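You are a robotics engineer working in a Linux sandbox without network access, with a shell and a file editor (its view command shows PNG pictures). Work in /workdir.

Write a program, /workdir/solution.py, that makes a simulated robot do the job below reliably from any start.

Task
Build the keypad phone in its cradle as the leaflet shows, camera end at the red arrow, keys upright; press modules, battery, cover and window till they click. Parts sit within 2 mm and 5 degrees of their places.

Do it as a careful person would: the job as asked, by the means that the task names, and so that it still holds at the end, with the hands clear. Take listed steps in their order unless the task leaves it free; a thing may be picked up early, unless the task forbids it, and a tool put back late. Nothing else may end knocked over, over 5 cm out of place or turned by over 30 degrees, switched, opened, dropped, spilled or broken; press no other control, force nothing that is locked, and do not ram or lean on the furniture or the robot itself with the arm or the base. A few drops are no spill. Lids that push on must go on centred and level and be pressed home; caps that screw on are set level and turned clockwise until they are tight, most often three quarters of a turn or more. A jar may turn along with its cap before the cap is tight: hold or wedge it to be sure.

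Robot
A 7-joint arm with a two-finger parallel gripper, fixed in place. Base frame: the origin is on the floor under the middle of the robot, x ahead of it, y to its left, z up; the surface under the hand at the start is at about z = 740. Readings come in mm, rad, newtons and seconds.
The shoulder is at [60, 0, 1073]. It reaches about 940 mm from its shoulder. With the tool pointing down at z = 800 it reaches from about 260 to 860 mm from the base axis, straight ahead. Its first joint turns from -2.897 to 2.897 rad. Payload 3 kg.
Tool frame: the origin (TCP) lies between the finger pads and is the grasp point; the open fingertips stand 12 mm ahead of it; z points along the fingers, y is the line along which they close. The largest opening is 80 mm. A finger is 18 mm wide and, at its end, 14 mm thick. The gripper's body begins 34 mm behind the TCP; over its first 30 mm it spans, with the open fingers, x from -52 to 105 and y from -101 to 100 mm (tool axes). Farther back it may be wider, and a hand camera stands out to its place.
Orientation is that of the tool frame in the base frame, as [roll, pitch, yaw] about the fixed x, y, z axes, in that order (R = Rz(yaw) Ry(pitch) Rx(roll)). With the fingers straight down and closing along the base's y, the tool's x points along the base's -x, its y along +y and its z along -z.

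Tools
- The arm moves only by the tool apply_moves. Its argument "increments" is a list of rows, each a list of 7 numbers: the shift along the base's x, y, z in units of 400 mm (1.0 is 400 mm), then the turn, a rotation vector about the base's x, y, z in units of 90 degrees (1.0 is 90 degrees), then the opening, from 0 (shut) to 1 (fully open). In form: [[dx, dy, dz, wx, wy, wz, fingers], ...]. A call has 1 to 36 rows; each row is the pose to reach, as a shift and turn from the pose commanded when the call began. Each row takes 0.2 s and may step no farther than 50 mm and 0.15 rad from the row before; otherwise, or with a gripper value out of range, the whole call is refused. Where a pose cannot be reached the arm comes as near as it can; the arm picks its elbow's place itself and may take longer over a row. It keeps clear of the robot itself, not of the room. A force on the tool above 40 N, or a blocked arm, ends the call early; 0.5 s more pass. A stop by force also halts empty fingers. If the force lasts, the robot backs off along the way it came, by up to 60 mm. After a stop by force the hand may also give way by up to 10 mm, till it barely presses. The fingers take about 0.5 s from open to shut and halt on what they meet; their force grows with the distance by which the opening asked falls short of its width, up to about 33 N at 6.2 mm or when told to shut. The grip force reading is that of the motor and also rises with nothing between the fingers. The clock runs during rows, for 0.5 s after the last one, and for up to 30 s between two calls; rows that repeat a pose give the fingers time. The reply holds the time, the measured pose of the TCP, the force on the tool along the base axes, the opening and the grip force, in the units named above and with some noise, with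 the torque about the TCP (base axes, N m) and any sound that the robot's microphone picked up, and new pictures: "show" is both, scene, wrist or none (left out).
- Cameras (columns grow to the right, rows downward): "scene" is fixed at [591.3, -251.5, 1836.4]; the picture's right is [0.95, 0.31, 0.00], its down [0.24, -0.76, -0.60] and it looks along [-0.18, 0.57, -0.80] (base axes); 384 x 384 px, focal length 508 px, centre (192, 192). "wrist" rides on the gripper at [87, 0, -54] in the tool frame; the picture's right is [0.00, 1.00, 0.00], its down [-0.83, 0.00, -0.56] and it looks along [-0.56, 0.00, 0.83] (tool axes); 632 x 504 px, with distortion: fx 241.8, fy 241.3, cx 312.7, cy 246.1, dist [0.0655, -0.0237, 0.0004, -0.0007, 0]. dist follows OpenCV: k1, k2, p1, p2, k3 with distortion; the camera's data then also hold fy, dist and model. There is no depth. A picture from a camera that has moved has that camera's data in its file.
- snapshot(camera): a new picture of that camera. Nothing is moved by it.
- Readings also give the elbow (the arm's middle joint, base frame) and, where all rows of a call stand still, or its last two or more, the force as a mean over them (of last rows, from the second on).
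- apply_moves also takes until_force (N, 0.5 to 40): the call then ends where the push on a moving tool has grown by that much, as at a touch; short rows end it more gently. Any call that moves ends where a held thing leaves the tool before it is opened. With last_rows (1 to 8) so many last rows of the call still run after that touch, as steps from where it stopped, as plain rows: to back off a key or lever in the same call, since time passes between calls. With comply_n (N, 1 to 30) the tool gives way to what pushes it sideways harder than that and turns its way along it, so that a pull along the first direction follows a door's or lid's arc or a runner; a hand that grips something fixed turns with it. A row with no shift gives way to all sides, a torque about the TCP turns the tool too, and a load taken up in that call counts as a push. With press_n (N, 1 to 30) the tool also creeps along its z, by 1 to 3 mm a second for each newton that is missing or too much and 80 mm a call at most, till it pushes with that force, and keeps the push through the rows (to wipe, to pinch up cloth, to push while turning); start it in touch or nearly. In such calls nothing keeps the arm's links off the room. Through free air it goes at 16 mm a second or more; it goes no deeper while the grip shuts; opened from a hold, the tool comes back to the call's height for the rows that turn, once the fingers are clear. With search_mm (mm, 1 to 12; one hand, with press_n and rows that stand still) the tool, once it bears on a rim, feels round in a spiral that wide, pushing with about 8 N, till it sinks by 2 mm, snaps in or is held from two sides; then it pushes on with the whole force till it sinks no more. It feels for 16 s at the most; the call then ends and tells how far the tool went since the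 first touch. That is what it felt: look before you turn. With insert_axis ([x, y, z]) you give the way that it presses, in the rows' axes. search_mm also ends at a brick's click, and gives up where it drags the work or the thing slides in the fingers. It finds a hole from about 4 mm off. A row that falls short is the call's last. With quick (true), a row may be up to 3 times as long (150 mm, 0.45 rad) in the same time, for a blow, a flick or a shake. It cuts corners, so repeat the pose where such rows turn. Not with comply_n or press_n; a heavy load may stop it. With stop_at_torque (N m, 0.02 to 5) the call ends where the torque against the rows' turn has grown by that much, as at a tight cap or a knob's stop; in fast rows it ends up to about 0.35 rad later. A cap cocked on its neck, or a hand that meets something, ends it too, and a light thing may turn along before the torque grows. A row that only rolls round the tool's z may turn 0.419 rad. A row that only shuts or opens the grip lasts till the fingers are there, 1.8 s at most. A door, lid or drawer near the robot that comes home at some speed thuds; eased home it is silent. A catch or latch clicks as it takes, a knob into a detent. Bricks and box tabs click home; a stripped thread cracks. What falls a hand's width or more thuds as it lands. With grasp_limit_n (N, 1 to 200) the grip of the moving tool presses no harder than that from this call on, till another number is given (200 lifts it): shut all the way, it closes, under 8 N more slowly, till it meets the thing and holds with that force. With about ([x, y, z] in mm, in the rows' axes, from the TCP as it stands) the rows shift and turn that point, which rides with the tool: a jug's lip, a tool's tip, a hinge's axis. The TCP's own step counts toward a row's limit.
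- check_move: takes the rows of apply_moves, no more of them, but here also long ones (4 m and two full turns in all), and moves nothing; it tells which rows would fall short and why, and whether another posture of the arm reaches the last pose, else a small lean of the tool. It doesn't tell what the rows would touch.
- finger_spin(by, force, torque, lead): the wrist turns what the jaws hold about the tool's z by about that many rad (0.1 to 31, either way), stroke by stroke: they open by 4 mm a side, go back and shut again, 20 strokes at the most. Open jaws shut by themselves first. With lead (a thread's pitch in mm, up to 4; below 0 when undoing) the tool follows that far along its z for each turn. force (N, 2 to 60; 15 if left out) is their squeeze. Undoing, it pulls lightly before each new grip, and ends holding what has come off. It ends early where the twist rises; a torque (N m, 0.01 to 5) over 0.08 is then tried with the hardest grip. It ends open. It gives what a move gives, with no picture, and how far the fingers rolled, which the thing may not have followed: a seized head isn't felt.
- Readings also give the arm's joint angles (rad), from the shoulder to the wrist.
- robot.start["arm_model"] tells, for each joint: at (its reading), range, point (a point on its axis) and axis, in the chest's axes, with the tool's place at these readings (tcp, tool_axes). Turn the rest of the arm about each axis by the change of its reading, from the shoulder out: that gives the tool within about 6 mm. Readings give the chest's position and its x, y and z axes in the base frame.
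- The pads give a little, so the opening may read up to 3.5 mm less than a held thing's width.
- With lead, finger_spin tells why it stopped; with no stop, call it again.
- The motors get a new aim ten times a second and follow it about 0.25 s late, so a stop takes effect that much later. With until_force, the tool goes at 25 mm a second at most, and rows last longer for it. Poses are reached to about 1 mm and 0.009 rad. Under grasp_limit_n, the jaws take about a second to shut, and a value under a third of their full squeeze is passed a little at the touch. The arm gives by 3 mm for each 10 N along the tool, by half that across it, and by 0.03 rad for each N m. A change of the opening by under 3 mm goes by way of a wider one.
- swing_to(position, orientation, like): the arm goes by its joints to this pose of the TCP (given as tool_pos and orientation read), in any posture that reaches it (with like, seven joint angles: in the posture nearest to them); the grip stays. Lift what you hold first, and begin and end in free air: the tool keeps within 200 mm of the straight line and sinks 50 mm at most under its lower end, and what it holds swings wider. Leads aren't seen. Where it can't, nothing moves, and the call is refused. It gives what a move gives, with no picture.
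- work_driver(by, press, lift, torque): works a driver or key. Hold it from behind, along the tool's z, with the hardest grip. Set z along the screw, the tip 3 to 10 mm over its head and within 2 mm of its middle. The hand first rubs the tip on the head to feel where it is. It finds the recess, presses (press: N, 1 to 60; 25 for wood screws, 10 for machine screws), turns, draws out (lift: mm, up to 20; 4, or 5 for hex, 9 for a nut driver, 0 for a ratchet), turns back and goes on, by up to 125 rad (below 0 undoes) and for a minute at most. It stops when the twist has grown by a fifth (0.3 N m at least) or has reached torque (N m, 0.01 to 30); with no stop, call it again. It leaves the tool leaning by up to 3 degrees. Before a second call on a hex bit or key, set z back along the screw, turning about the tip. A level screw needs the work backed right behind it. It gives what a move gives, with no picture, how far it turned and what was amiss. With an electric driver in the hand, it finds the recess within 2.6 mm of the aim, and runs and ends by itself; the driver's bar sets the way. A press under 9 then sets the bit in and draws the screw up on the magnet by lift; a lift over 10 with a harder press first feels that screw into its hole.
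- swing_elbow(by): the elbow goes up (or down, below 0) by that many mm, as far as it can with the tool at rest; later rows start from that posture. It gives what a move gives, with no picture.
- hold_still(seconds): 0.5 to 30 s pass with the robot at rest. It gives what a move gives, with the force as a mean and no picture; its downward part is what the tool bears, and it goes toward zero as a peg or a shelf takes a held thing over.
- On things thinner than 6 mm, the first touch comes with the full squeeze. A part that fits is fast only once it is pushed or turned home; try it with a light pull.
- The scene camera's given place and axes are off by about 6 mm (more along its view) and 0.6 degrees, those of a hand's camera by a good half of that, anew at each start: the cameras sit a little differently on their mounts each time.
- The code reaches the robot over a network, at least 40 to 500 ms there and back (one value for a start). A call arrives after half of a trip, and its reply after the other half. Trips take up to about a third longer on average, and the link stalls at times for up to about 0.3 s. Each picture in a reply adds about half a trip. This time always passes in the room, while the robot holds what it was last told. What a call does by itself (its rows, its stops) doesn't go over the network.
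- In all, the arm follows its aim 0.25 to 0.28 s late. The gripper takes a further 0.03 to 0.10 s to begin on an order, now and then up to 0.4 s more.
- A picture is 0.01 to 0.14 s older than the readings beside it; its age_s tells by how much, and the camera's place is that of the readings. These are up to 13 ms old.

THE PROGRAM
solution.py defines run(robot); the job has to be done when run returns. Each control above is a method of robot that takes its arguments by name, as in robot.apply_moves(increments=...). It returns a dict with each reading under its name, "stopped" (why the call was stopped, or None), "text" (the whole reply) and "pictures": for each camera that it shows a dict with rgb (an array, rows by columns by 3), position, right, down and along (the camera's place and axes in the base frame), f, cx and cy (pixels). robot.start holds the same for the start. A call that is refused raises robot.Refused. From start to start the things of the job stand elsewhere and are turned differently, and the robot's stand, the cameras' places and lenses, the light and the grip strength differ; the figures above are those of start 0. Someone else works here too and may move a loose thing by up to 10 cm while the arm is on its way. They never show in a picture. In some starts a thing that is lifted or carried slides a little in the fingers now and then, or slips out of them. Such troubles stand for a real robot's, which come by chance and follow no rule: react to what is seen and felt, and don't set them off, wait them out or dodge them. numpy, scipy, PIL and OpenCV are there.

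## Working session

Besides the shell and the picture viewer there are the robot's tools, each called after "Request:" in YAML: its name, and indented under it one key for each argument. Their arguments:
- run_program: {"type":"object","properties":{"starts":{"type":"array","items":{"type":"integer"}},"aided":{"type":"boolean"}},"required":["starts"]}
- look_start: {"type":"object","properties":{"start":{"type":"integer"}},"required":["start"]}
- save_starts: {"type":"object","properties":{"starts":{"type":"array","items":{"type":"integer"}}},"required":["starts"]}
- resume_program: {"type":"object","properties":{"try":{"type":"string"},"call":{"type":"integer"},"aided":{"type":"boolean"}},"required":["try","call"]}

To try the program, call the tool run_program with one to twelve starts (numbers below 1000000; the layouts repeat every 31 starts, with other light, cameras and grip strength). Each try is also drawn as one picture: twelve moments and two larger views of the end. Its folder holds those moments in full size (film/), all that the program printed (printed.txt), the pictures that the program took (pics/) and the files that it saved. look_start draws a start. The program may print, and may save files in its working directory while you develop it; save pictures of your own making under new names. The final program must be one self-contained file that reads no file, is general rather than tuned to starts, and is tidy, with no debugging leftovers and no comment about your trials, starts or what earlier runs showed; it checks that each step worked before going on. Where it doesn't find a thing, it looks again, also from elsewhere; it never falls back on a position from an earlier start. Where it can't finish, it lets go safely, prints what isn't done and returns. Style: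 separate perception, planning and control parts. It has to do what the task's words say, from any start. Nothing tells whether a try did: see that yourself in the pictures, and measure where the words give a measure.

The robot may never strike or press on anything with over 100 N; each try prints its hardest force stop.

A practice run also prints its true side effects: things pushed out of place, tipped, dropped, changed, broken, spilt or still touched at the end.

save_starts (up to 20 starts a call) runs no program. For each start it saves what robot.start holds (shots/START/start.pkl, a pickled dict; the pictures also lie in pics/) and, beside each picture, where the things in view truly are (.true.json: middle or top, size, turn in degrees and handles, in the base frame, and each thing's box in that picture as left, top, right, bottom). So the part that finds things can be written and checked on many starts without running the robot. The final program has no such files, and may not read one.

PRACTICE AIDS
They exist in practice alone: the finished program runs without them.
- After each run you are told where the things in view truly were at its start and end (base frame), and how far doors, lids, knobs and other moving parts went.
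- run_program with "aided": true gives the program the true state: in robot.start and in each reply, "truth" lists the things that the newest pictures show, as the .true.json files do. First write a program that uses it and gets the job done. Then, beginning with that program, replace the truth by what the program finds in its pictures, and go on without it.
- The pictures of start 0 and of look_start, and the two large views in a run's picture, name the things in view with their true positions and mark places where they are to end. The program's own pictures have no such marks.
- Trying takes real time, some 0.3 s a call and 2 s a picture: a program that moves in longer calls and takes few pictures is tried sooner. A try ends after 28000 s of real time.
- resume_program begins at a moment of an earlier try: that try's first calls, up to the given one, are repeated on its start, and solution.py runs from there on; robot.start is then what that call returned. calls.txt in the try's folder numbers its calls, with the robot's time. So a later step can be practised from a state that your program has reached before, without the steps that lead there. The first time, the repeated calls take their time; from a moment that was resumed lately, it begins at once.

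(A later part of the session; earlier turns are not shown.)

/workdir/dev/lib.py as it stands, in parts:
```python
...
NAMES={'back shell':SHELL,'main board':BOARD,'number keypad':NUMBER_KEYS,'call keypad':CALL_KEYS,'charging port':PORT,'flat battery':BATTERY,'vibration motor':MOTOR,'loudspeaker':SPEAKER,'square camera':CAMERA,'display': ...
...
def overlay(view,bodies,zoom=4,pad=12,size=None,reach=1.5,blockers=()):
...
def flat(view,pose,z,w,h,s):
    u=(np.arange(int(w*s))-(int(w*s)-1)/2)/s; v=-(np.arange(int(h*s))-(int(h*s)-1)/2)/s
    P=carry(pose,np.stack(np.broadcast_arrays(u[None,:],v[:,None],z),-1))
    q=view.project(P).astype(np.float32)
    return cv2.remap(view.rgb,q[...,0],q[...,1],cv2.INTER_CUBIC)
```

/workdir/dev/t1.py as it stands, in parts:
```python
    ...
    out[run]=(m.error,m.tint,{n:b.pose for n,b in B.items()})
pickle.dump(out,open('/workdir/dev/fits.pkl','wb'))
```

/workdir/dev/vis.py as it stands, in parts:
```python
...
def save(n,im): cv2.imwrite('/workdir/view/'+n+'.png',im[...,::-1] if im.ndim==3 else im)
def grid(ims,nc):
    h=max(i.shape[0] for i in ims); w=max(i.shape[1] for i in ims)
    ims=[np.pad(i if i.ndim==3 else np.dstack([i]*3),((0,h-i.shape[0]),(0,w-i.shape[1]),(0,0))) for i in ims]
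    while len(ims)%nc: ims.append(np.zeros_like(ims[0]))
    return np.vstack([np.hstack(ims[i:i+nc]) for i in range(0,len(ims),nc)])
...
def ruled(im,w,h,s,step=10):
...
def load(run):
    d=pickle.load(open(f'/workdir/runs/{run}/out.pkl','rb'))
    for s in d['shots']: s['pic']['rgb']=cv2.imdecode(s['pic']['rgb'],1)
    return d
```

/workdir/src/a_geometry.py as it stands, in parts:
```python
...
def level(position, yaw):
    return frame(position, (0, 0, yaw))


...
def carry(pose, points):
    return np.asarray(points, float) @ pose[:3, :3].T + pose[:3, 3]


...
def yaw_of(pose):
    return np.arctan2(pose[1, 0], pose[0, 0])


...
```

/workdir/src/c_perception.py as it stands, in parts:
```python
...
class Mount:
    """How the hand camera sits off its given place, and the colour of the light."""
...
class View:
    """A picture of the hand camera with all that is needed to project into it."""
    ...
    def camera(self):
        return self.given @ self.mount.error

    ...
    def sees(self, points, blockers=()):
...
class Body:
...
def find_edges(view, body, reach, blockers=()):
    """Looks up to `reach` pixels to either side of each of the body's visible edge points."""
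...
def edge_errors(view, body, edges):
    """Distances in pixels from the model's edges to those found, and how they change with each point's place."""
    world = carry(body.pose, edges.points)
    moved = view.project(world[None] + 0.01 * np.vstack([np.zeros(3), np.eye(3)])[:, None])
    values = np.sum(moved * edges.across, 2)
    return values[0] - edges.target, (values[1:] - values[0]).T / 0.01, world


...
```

```bash
cd /workdir; cat > dev/t2.py <<'E'
from lib import *
import sys
F=pickle.load(open('/workdir/dev/fits.pkl','rb'))
names=sys.argv[1:] or list(NAMES)
acc={}
for run,(err,tint,poses) in F.items():
    d=load(run); m=Mount(); m.error=err; m.tint=tint
    V=[(s['tag'],View(s['pic'],s['gap'],m)) for s in d['shots']]
    for n in names:
        sh=NAMES[n]; b=Body(sh,poses[n],(1,1,1,.1,.1,.1))
        for tag,v in V:
            if np.linalg.norm(v.camera[:3,3]-b.pose[:3,3])>190: continue
            e=find_edges(v,b,3)
            if not e.expected: continue
            er,slope,w=edge_errors(v,b,e)
            sl=slope@b.pose[:3,:3]
            for k,i in enumerate(e.index):
                nn=sh.normals[i]; side=('+x' if nn[0]>.99 else '-x' if nn[0]<-.99 else '+y' if nn[1]>.99 else '-y' if nn[1]<-.99 else 'c')
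                sn=sl[k]@nn
                acc.setdefault((n,sh.face_of[i],side),[]).append((-er[k]/sn,sl[k,2]/sn,e.weight[k],sn,e.points[k,2]!=sh.points[i,2]))
for n in names:
    print(n)
    for f,face in enumerate(NAMES[n].faces):
        s=''
        for side in('+x','-x','+y','-y','c'):
            a=np.array(acc.get((n,f,side),[]))
            if not len(a): continue
            ok=a[:,2]>0
            if ok.sum()<3: s+=f' {side} none'; continue
            r=a[ok,0]; med=np.median(r)
            s+=f' | {side} {med:+.2f} ~{np.median(abs(r-med)):.2f} {ok.mean():.0%}'
        A=np.array([x for side in('+x','-x','+y','-y') for x in acc.get((n,f,side),[])])
        if len(A):
            S=np.array([j for j,side in enumerate(('+x','-x','+y','-y')) for x in acc.get((n,f,side),[])])
            ok=(A[:,2]>0)&(A[:,4]==0); X=np.c_[np.eye(4)[S],A[:,1]][ok]; y=A[ok,0]; w=np.ones(len(y))
            for _ in range(10):
                c=np.linalg.solve(X.T@(w[:,None]*X)+1e-2*np.eye(5),X.T@(w*y)); w=1/(1+((y-X@c)/.2)**2)
            s+=f'  dz {c[4]:+.2f}'
        if s: print('  ',f,tuple(face[:4]),s)
E
cd dev; python3 t2.py
```

```text
back shell
   0 (0, 0, 56, 124)  | +x -0.06 ~0.19 100% | -x +0.05 ~0.17 100% | +y -0.04 ~0.14 100% | -y -0.03 ~0.13 100% | c -0.08 ~0.17 100%  dz +0.15
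   1 (0, 49, 12.8, 12.8)  | +x -0.08 ~0.14 100% | -x -0.21 ~0.33 99% | +y -0.38 ~0.37 97% | -y -0.14 ~0.20 98%  dz +0.17
   2 (0, 29, 26.8, 15.8)  | +x -0.09 ~0.12 99% | -x -0.29 ~0.34 100% | +y -0.26 ~0.33 100% | -y -0.13 ~0.18 99%  dz +0.14
   3 (0, 11, 15.8, 8.8)  | +x -0.12 ~0.10 98% | -x -0.28 ~0.24 100% | +y -0.29 ~0.32 100% | -y -0.15 ~0.15 99%  dz +0.15
   4 (0, -21.5, 34.8, 46.8)  | +x -0.10 ~0.11 100% | -x -0.37 ~0.21 100% | +y -0.01 ~0.20 100% | -y -0.59 ~0.13 100%  dz -0.11
   5 (0, -53, 28.8, 9.8)  | +x -0.13 ~0.11 99% | -x -0.32 ~0.30 100% | +y -0.30 ~0.21 100% | -y -0.29 ~0.25 99%  dz +0.04
main board
   0 (0, 0, 51, 119)  | +x -0.00 ~0.14 61% | -x -0.03 ~0.33 44% | +y -0.19 ~0.40 93% | -y +0.21 ~0.20 95% | c -0.17 ~0.23 79%  dz +0.28
   1 (0, -26, 50, 66)  | +x -0.39 ~0.13 100% | -x -0.31 ~0.10 100% | +y +0.31 ~0.20 100% | -y -0.64 ~0.34 70%  dz +0.15
   2 (0, -26, 47, 63)  | +x -0.10 ~0.08 100% | -x -0.34 ~0.07 100% | +y +0.39 ~0.11 100% | -y -0.53 ~0.22 97%  dz -0.20
   3 (0, 29, 45, 39)  | +x +0.25 ~0.08 100% | -x +0.14 ~0.12 94% | +y -0.53 ~0.16 100% | -y +0.79 ~0.04 100%  dz +0.07
   4 (0, 29, 43, 37)  | +x +0.07 ~0.11 100% | -x -0.15 ~0.16 100% | +y -0.75 ~0.04 100% | -y +0.86 ~0.22 100%  dz -0.16
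   5 (-14, -2, 5, 5)  | c -0.12 ~0.22 90%
   6 (-14, -17, 5, 5)  | c -0.04 ~0.20 88%
   7 (-14, -28, 5, 5)  | c -0.04 ~0.17 97%
   8 (-14, -39, 5, 5)  | c -0.02 ~0.18 96%
   9 (-14, -50, 5, 5)  | c -0.06 ~0.18 97%
   10 (0, -2, 5, 5)  | c -0.07 ~0.16 97%
   11 (0, -17, 5, 5)  | c -0.04 ~0.19 92%
   12 (0, -28, 5, 5)  | c -0.09 ~0.19 90%
   13 (0, -39, 5, 5)  | c -0.05 ~0.18 92%
   14 (0, -50, 5, 5)  | c -0.06 ~0.17 98%
   15 (14, -2, 5, 5)  | c -0.06 ~0.20 94%
   16 (14, -17, 5, 5)  | c -0.03 ~0.20 89%
   17 (14, -28, 5, 5)  | c -0.07 ~0.18 90%
   18 (14, -39, 5, 5)  | c -0.09 ~0.20 92%
   19 (14, -50, 5, 5)  | c -0.09 ~0.21 96%
number keypad
   0 (0, 0, 46, 45)  | +x -0.83 ~0.08 100% | -x -0.73 ~0.14 78% | +y +0.06 ~0.81 69% | -y -0.09 ~0.04 100%  dz -0.15
   1 (-14, -16.5, 13, 10)  | +x -0.18 ~0.13 100% | -x +0.00 ~0.09 100% | +y -0.10 ~0.09 100% | -y +0.28 ~0.25 100% | c -0.03 ~0.13 100%  dz +0.08
   2 (-14, -5.5, 13, 10)  | +x -0.17 ~0.15 100% | -x -0.00 ~0.09 100% | +y -0.17 ~0.11 100% | -y -0.09 ~0.09 100% | c -0.06 ~0.12 100%  dz +0.12
   3 (-14, 5.5, 13, 10)  | +x -0.17 ~0.13 100% | -x -0.02 ~0.08 100% | +y -0.13 ~0.09 100% | -y -0.07 ~0.11 100% | c -0.06 ~0.11 100%  dz +0.11
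   4 (-14, 16.5, 13, 10)  | +x -0.11 ~0.09 100% | -x -0.04 ~0.08 100% | +y -0.18 ~0.14 100% | -y -0.09 ~0.13 100% | c -0.07 ~0.13 100%  dz +0.13
   5 (0, -16.5, 13, 10)  | +x -0.16 ~0.14 100% | -x -0.01 ~0.07 100% | +y -0.13 ~0.11 100% | -y +0.13 ~0.20 100% | c -0.01 ~0.11 100%  dz +0.03
   6 (0, -5.5, 13, 10)  | +x -0.17 ~0.14 100% | -x -0.02 ~0.08 100% | +y -0.10 ~0.11 100% | -y -0.11 ~0.12 100% | c -0.06 ~0.10 100%  dz +0.12
   7 (0, 5.5, 13, 10)  | +x -0.14 ~0.12 100% | -x -0.03 ~0.07 100% | +y -0.12 ~0.10 100% | -y -0.16 ~0.12 100% | c -0.06 ~0.11 100%  dz +0.10
   8 (0, 16.5, 13, 10)  | +x -0.09 ~0.11 100% | -x -0.06 ~0.08 100% | +y -0.10 ~0.10 97% | -y -0.11 ~0.14 100% | c -0.07 ~0.12 99%  dz +0.15
   9 (14, -16.5, 13, 10)  | +x +0.03 ~0.18 100% | -x +0.01 ~0.11 100% | +y -0.08 ~0.09 100% | -y +0.06 ~0.17 100% | c +0.01 ~0.11 100%  dz -0.14
   10 (14, -5.5, 13, 10)  | +x +0.12 ~0.19 100% | -x -0.02 ~0.09 100% | +y -0.10 ~0.09 100% | -y -0.13 ~0.11 100% | c -0.02 ~0.12 100%  dz -0.01
   11 (14, 5.5, 13, 10)  | +x +0.13 ~0.20 100% | -x -0.03 ~0.08 100% | +y -0.07 ~0.09 100% | -y -0.19 ~0.13 100% | c -0.02 ~0.10 100%  dz +0.06
   12 (14, 16.5, 13, 10)  | +x +0.04 ~0.29 100% | -x -0.03 ~0.09 100% | +y -0.15 ~0.14 85% | -y -0.16 ~0.16 100% | c -0.07 ~0.13 95%  dz +0.10
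call keypad
   0 (0, 0, 46, 16)  | +x -0.82 ~0.14 74% | -x -0.54 ~0.33 85% | +y +0.43 ~0.26 73% | -y -0.00 ~0.05 77%  dz +1.19
   1 (-14, 0, 13, 14)  | +x -0.03 ~0.11 100% | -x +0.02 ~0.10 100% | +y -0.22 ~0.13 100% | -y -0.06 ~0.13 100% | c -0.12 ~0.14 100%  dz -0.06
   2 (0, 0, 13, 14)  | +x -0.01 ~0.11 100% | -x -0.10 ~0.19 100% | +y -0.23 ~0.10 86% | -y -0.03 ~0.17 100% | c -0.11 ~0.14 96%  dz +0.19
   3 (14, 0, 13, 14)  | +x -0.04 ~0.11 100% | -x -0.05 ~0.13 100% | +y -0.13 ~0.09 100% | -y -0.01 ~0.17 100% | c -0.12 ~0.12 100%  dz -0.02
charging port
   0 (0, 0, 28, 9)  | +x -0.15 ~0.10 100% | -x -0.06 ~0.10 100% | +y -0.03 ~0.13 98% | -y -0.06 ~0.11 99%  dz -0.06
   2 (0, 0, 9, 8)  | +x +0.06 ~0.18 100% | -x +0.10 ~0.21 100% | +y +0.55 ~0.33 12% | -y +0.75 ~0.10 32%  dz +0.44
flat battery
   0 (0, 0, 34, 46)  | +x +0.02 ~0.10 99% | -x +0.01 ~0.08 100% | +y -0.03 ~0.15 87% | -y +0.02 ~0.08 93%  dz -0.03
   1 (0, 20, 34, 6)  | +x -0.01 ~0.13 90% | -x +0.30 ~0.28 85% | +y -0.02 ~0.16 85% | -y -0.12 ~0.15 96%  dz -0.04
   2 (-6, 20.5, 3.5, 4)  | +x -0.17 ~0.12 67% | -x -0.11 ~0.09 67% | +y +0.16 ~0.14 67% | -y +0.01 ~0.10 65%  dz +0.02
   3 (0, 20.5, 3.5, 4)  | +x -0.12 ~0.15 67% | -x -0.10 ~0.10 66% | +y +0.16 ~0.12 67% | -y -0.03 ~0.08 65%  dz +0.03
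   4 (6, 20.5, 3.5, 4)  | +x -0.12 ~0.12 67% | -x -0.10 ~0.12 65% | +y +0.18 ~0.11 67% | -y -0.01 ~0.08 64%  dz +0.09
vibration motor
   0 (0, 0, 15, 8)  | +x -0.13 ~0.08 88% | -x -0.11 ~0.14 100% | +y -0.05 ~0.15 100% | -y -0.09 ~0.14 100%  dz -0.00
   1 (0, 0, 11, 4.5)  | +x -0.06 ~0.13 88% | -x +0.03 ~0.19 88% | +y -0.03 ~0.13 99% | -y -0.07 ~0.12 100%  dz +0.06
loudspeaker
   0 (0, 0, 26, 15)  | +x -0.10 ~0.11 100% | -x -0.04 ~0.11 100% | +y -0.08 ~0.09 100% | -y -0.04 ~0.06 100% | c -0.16 ~0.12 100%  dz +0.01
   1 (0, 0, 21, 11)  | +x -0.39 ~0.17 100% | -x -0.39 ~0.18 100% | +y -0.02 ~0.13 100% | -y -0.22 ~0.09 100% | c -0.36 ~0.25 100%  dz +0.24
square camera
   0 (0, 0, 12, 12)  | +x -0.03 ~0.14 87% | -x -0.13 ~0.16 94% | +y -0.26 ~0.34 94% | -y -0.09 ~0.19 96%  dz -0.33
   1 (0, 0, 8, 8)  | +x -0.07 ~0.10 100% | -x +0.04 ~0.13 100% | +y +0.02 ~0.11 100% | -y -0.05 ~0.10 100%  dz +0.03
display
   0 (0, 0, 42, 36)  | +x -0.12 ~0.15 99% | -x -0.13 ~0.11 99% | +y -0.26 ~0.35 100% | -y -0.03 ~0.11 97%  dz -0.52
   1 (0, 0, 38, 32)  | +x -0.06 ~0.10 100% | -x +0.04 ~0.11 100% | +y +0.00 ~0.12 100% | -y -0.04 ~0.10 100%  dz +0.10
earpiece
   0 (0, 0, 16, 6)  | +x -0.03 ~0.11 100% | -x +0.02 ~0.09 100% | +y -0.09 ~0.16 100% | -y +0.02 ~0.11 100%  dz -0.09
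   1 (0, 0, 11, 3)  | +x +0.02 ~0.15 100% | -x -0.17 ~0.19 100% | +y -0.04 ~0.11 95% | -y -0.22 ~0.17 100%  dz +0.19
front cover
   0 (0, 0, 56, 124)  | +x +0.01 ~0.10 96% | -x +0.09 ~0.12 99% | +y +0.31 ~0.20 98% | -y -0.13 ~0.19 99% | c -0.06 ~0.17 96%  dz +0.01
   1 (0, 29, 38, 32)  | +x +0.26 ~0.12 100% | -x +0.40 ~0.15 100% | +y +0.01 ~0.09 100% | -y +0.78 ~0.18 97%  dz +0.08
   3 (0, -25, 43, 62)  | +x +0.07 ~0.08 100% | -x +0.11 ~0.13 92% | +y +0.25 ~0.15 98% | -y +0.24 ~0.07 100%  dz +0.20
   5 (0, 54, 12, 2.4)  | +y -0.39 ~0.12 100% | -y +0.38 ~0.21 100%  dz +0.15
screen window
   0 (0, 0, 44, 38)  | +x -0.14 ~0.11 100% | -x -0.04 ~0.08 100% | +y -0.07 ~0.12 100% | -y -0.04 ~0.04 100%  dz -0.09
   1 (0, 0, 38, 32)  | +x +0.04 ~0.09 100% | -x +0.06 ~0.10 100% | +y +0.14 ~0.14 100% | -y +0.06 ~0.09 100%  dz +0.04
```

```bash
cd /workdir; cat > dev/t3.py <<'E'
from lib import *
F=pickle.load(open('/workdir/dev/fits.pkl','rb'))
rows=[]
for run,(err,tint,poses) in F.items():
    d=load(run); m=Mount(); m.error=err; m.tint=tint
    ims=[]
    for n in ['flat battery','charging port','loudspeaker','square camera','call keypad','number keypad','display']:
        s=[s for s in d['shots'] if s['tag']==n][0]; v=View(s['pic'],s['gap'],m)
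        ims.append(flat(v,poses[n],NAMES[n].size[2],54,54,3.7))
    rows+=ims
save('a',grid(rows,7))
E
cd dev; python3 t3.py
```

```text
(no output)
```

View /workdir/view/a.png

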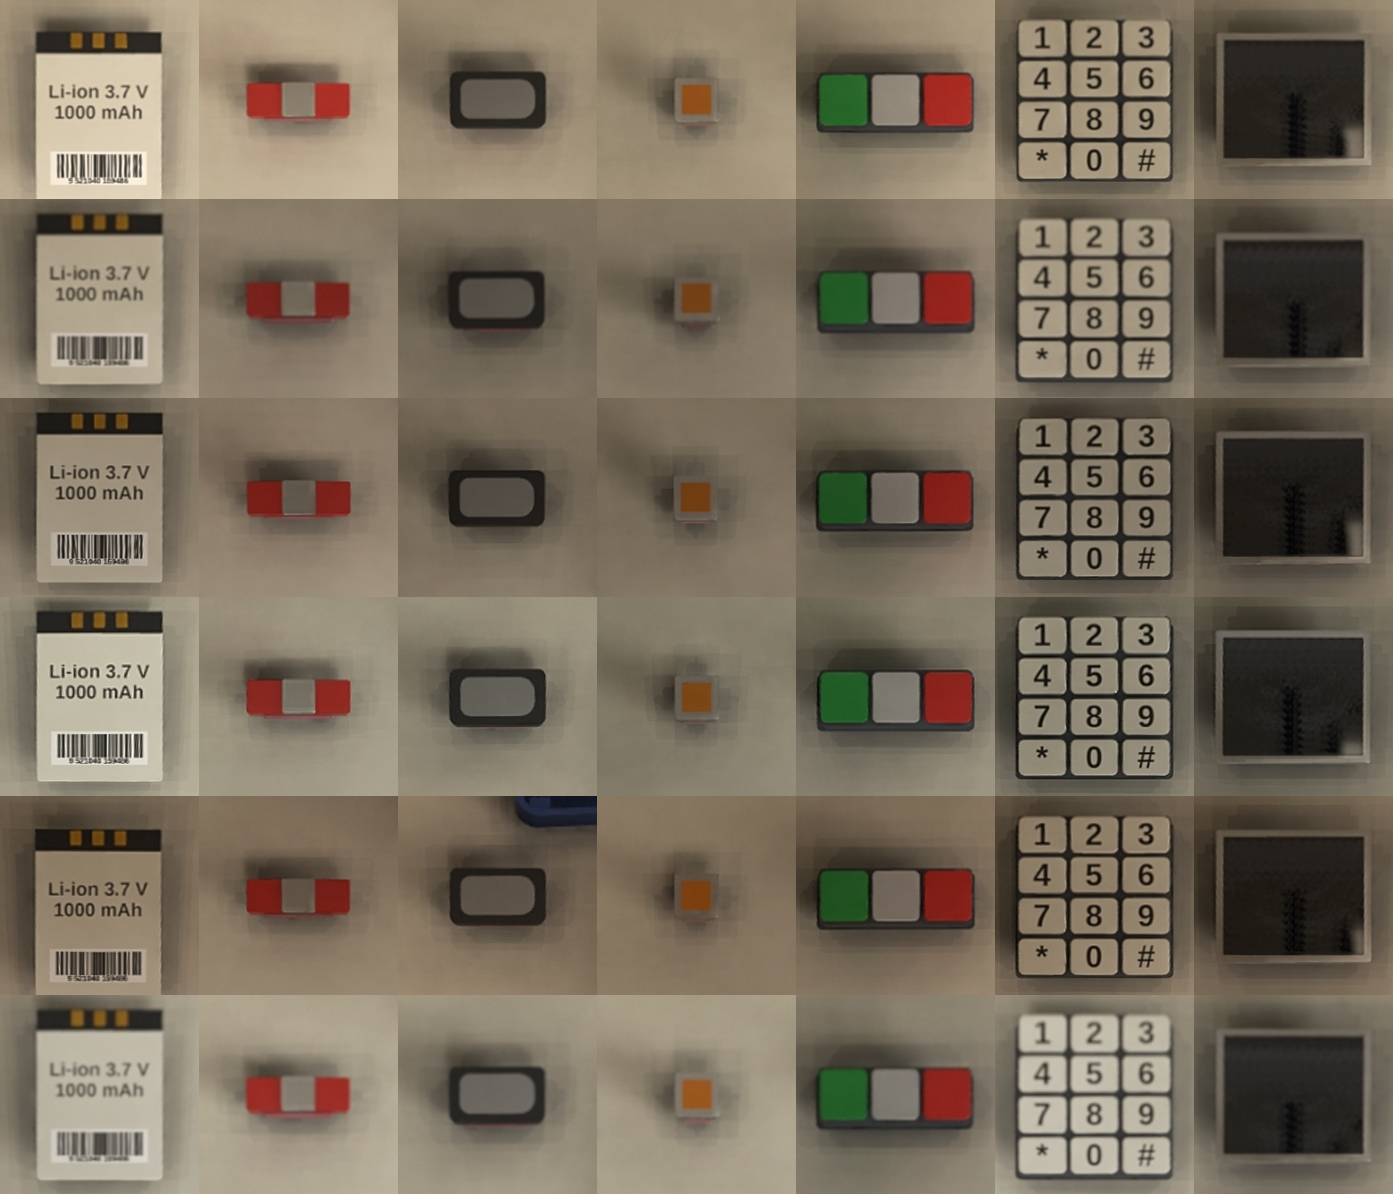

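```bash
cd /workdir; cat > dev/t4.py <<'E'
from lib import *
L=pickle.load(open('/workdir/runs/009_start10/out.pkl','rb'))
print([ (l[0]) for l in L], L[0][2].keys())
F=pickle.load(open('/workdir/dev/fits.pkl','rb'))
err,tint,poses=F['010_start10']; m=Mount(); m.error=err; m.tint=tint
def views(n): return [View(r['pictures']['wrist'],r['finger_gap'],m) for k,c,r in L if k==n]
def mean(V,pose,z,w,h,s,gain=1):
    ims=[]
    for v in V:
        a=flat(v,pose,z,w,h,s).astype(float)
        u=(np.arange(int(w*s))-(int(w*s)-1)/2)/s; vv=-(np.arange(int(h*s))-(int(h*s)-1)/2)/s
        P=carry(pose,np.stack(np.broadcast_arrays(u[None,:],vv[:,None],z),-1))
        a[~v.sees(P)]=np.nan; ims.append(a)
    return vis.ruled(np.clip(np.nan_to_num(np.nanmedian(ims,0))*gain,0,255).astype(np.uint8),w,h,s)
if __name__=='__main__':
    names=sorted(set(l[0] for l in L)); print(names)
    for k,c,r in L[:1]: print(k,c)
E
cd dev; python3 t4.py
```

```text
['cradle', 'cradle', 'cradle', 'cradle', 'cradle', 'cradle', 'cradle', 'cradle', 'cradle', 'cradle', 'shell', 'shell', 'shell', 'shell', 'shell', 'shell', 'shell', 'shell', 'shell', 'shell', 'main', 'main', 'main', 'main', 'main', 'main', 'main', 'main', 'main', 'main', 'cover', 'cover', 'cover', 'cover', 'cover', 'cover', 'cover', 'cover', 'cover', 'cover', 'fing', 'fing', 'fing', 'fing', 'fing'] dict_keys(['stopped', 'text', 'time_s', 'tool_pos', 'orientation', 'contact_force', 'mean force', 'moment', 'finger_gap', 'gripper_force', 'joint angles', 'elbow', "joints allow a turn about the tool's z of", 'chest position', 'chest axes', 'pictures'])
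['cover', 'cradle', 'fing', 'main', 'shell']
cradle [420, 490, 755]
```

```bash
cd /workdir; cat > dev/t5.py <<'E'
from t4 import *
import warnings; warnings.simplefilter('ignore')
b=Body(BOARD,poses['main board'],LYING); V=views('main'); fit([b],V,(3,2,1.5)); print(b.pose,b.match)
c=Body(COVER,poses['front cover'],LOOSE); W=views('cover'); fit([c],W,(3,2,1.5)); print(c.pose,c.match)
save('a',grid([mean(V,b.pose,3.3,62,130,8),mean(W,c.pose,8.3,62,130,8),mean(W,c.pose,10,62,130,8)],3))
E
cd dev; python3 t5.py
```

```text
['cradle', 'cradle', 'cradle', 'cradle', 'cradle', 'cradle', 'cradle', 'cradle', 'cradle', 'cradle', 'shell', 'shell', 'shell', 'shell', 'shell', 'shell', 'shell', 'shell', 'shell', 'shell', 'main', 'main', 'main', 'main', 'main', 'main', 'main', 'main', 'main', 'main', 'cover', 'cover', 'cover', 'cover', 'cover', 'cover', 'cover', 'cover', 'cover', 'cover', 'fing', 'fing', 'fing', 'fing', 'fing'] dict_keys(['stopped', 'text', 'time_s', 'tool_pos', 'orientation', 'contact_force', 'mean force', 'moment', 'finger_gap', 'gripper_force', 'joint angles', 'elbow', "joints allow a turn about the tool's z of", 'chest position', 'chest axes', 'pictures'])
[[  0.7    0.72  -0.   283.42]
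 [ -0.72   0.7   -0.   656.14]
 [  0.     0.     1.   754.09]
 [  0.     0.     0.     1.  ]] 0.5128854118729866
[[ -0.38  -0.92   0.   488.27]
 [  0.92  -0.38  -0.01 394.39]
 [  0.01  -0.     1.   745.26]
 [  0.     0.     0.     1.  ]] 0.7740796772566818
```

View /workdir/view/a.png

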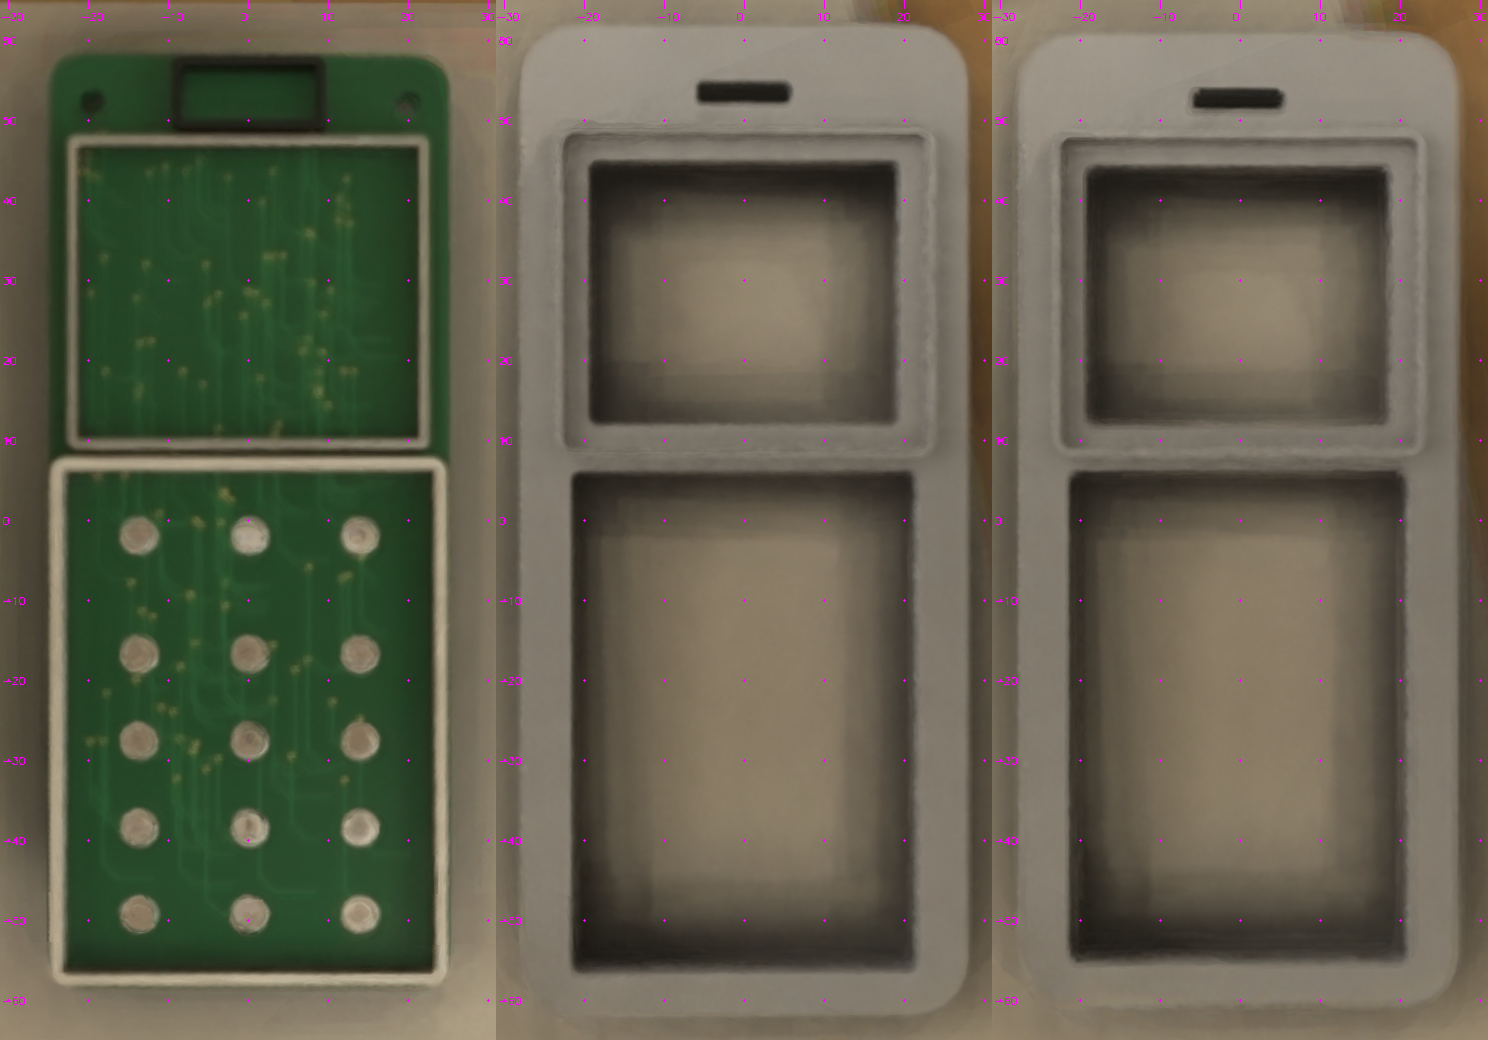

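```bash
cd /workdir; cat > dev/t6.py <<'E'
from t4 import *
import warnings; warnings.simplefilter('ignore')
V=views('cradle')
best=None
for yaw in range(-60,-20,4):
  for dx in(-8,0,8):
   for dy in (-8,0,8):
    b=Body(CRADLE,level((420+dx,490+dy,740),deg(yaw)),(20,20,.3,.002,.002,.3)); fit([b],V[:2],(12,8,5,3,2))
    if best is None or b.match>best.match: best=b
b=best; b.spread=np.array(LYING); fit([b],V,(3,2,1.5)); print(b.pose,b.match,np.degrees(yaw_of(b.pose)))
save('a',grid([mean(V,b.pose,z,94,170,5.5) for z in(12,15,18)],3))
save('b',grid([overlay(v,[b],size=700) for v in V[:4]],2))
pickle.dump(b.pose,open('cradle10.pkl','wb'))
E
cd dev; python3 t6.py
```

```text
['cradle', 'cradle', 'cradle', 'cradle', 'cradle', 'cradle', 'cradle', 'cradle', 'cradle', 'cradle', 'shell', 'shell', 'shell', 'shell', 'shell', 'shell', 'shell', 'shell', 'shell', 'shell', 'main', 'main', 'main', 'main', 'main', 'main', 'main', 'main', 'main', 'main', 'cover', 'cover', 'cover', 'cover', 'cover', 'cover', 'cover', 'cover', 'cover', 'cover', 'fing', 'fing', 'fing', 'fing', 'fing'] dict_keys(['stopped', 'text', 'time_s', 'tool_pos', 'orientation', 'contact_force', 'mean force', 'moment', 'finger_gap', 'gripper_force', 'joint angles', 'elbow', "joints allow a turn about the tool's z of", 'chest position', 'chest axes', 'pictures'])
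[[  0.71   0.71  -0.   419.08]
 [ -0.71   0.71  -0.   488.65]
 [ -0.     0.     1.   739.58]
 [  0.     0.     0.     1.  ]] 0.7864248098303102 -44.95662498716713
```

View /workdir/view/a.png

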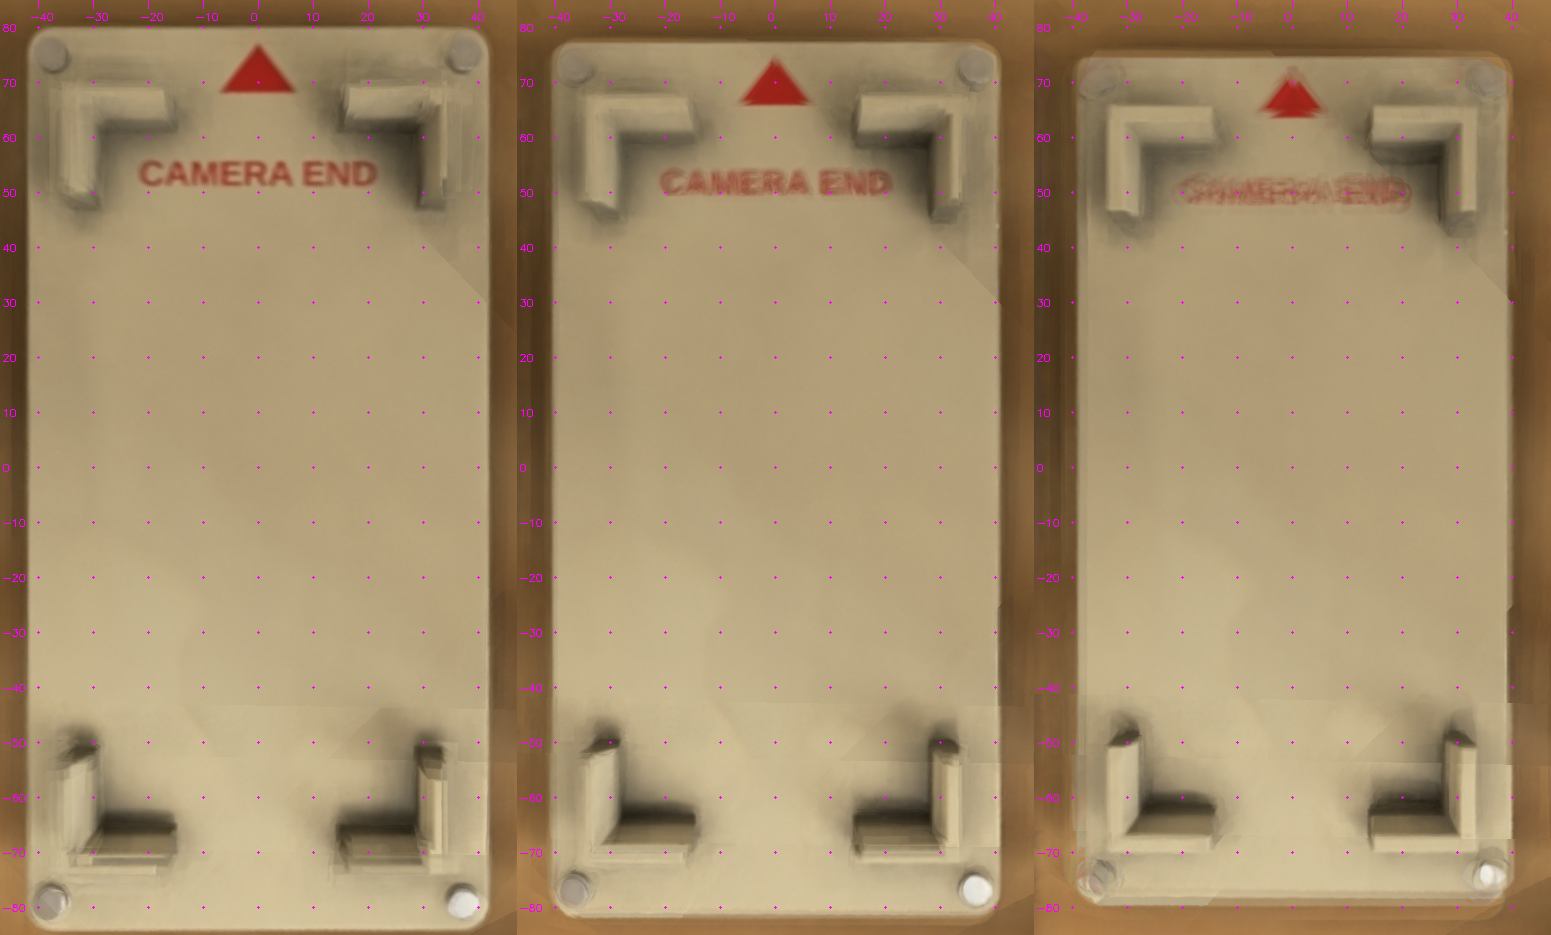

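View /workdir/view/b.png

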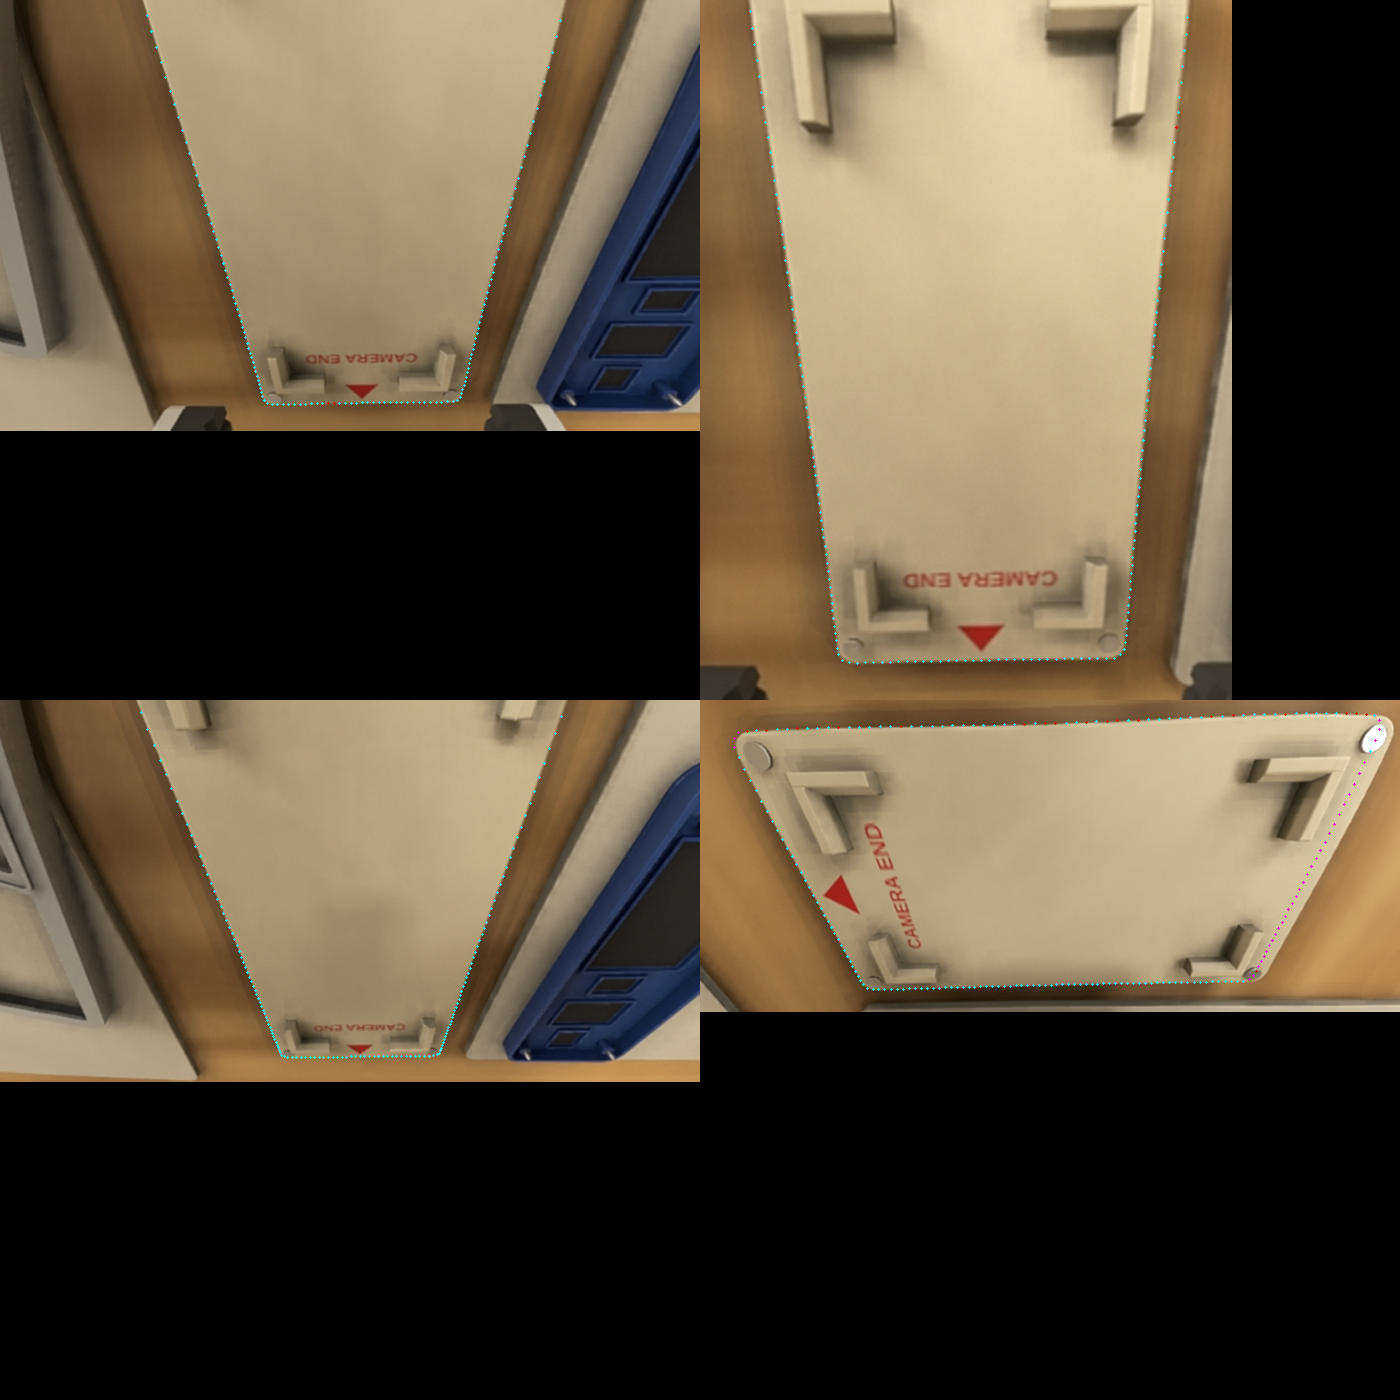

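```bash
cd /workdir; cat > dev/t7.py <<'E'
from lib import *
F=pickle.load(open('/workdir/dev/fits.pkl','rb'))
ims=[]
for run in ['010_start29','010_start7']:
    err,tint,poses=F[run]
    d=load(run); m=Mount(); m.error=err; m.tint=tint
    for n in ['call keypad','number keypad']:
        for s in [s for s in d['shots'] if s['tag']==n]:
            v=View(s['pic'],s['gap'],m); v.rgb=np.clip(v.rgb*1.5,0,255).astype(np.uint8)
            im=overlay(v,[Body(NAMES[n],poses[n],LYING)],size=700)
            ims.append(im[:520])
save('a',grid(ims[4:],2))
E
cd dev; python3 t7.py
```

```text
(no output)
```

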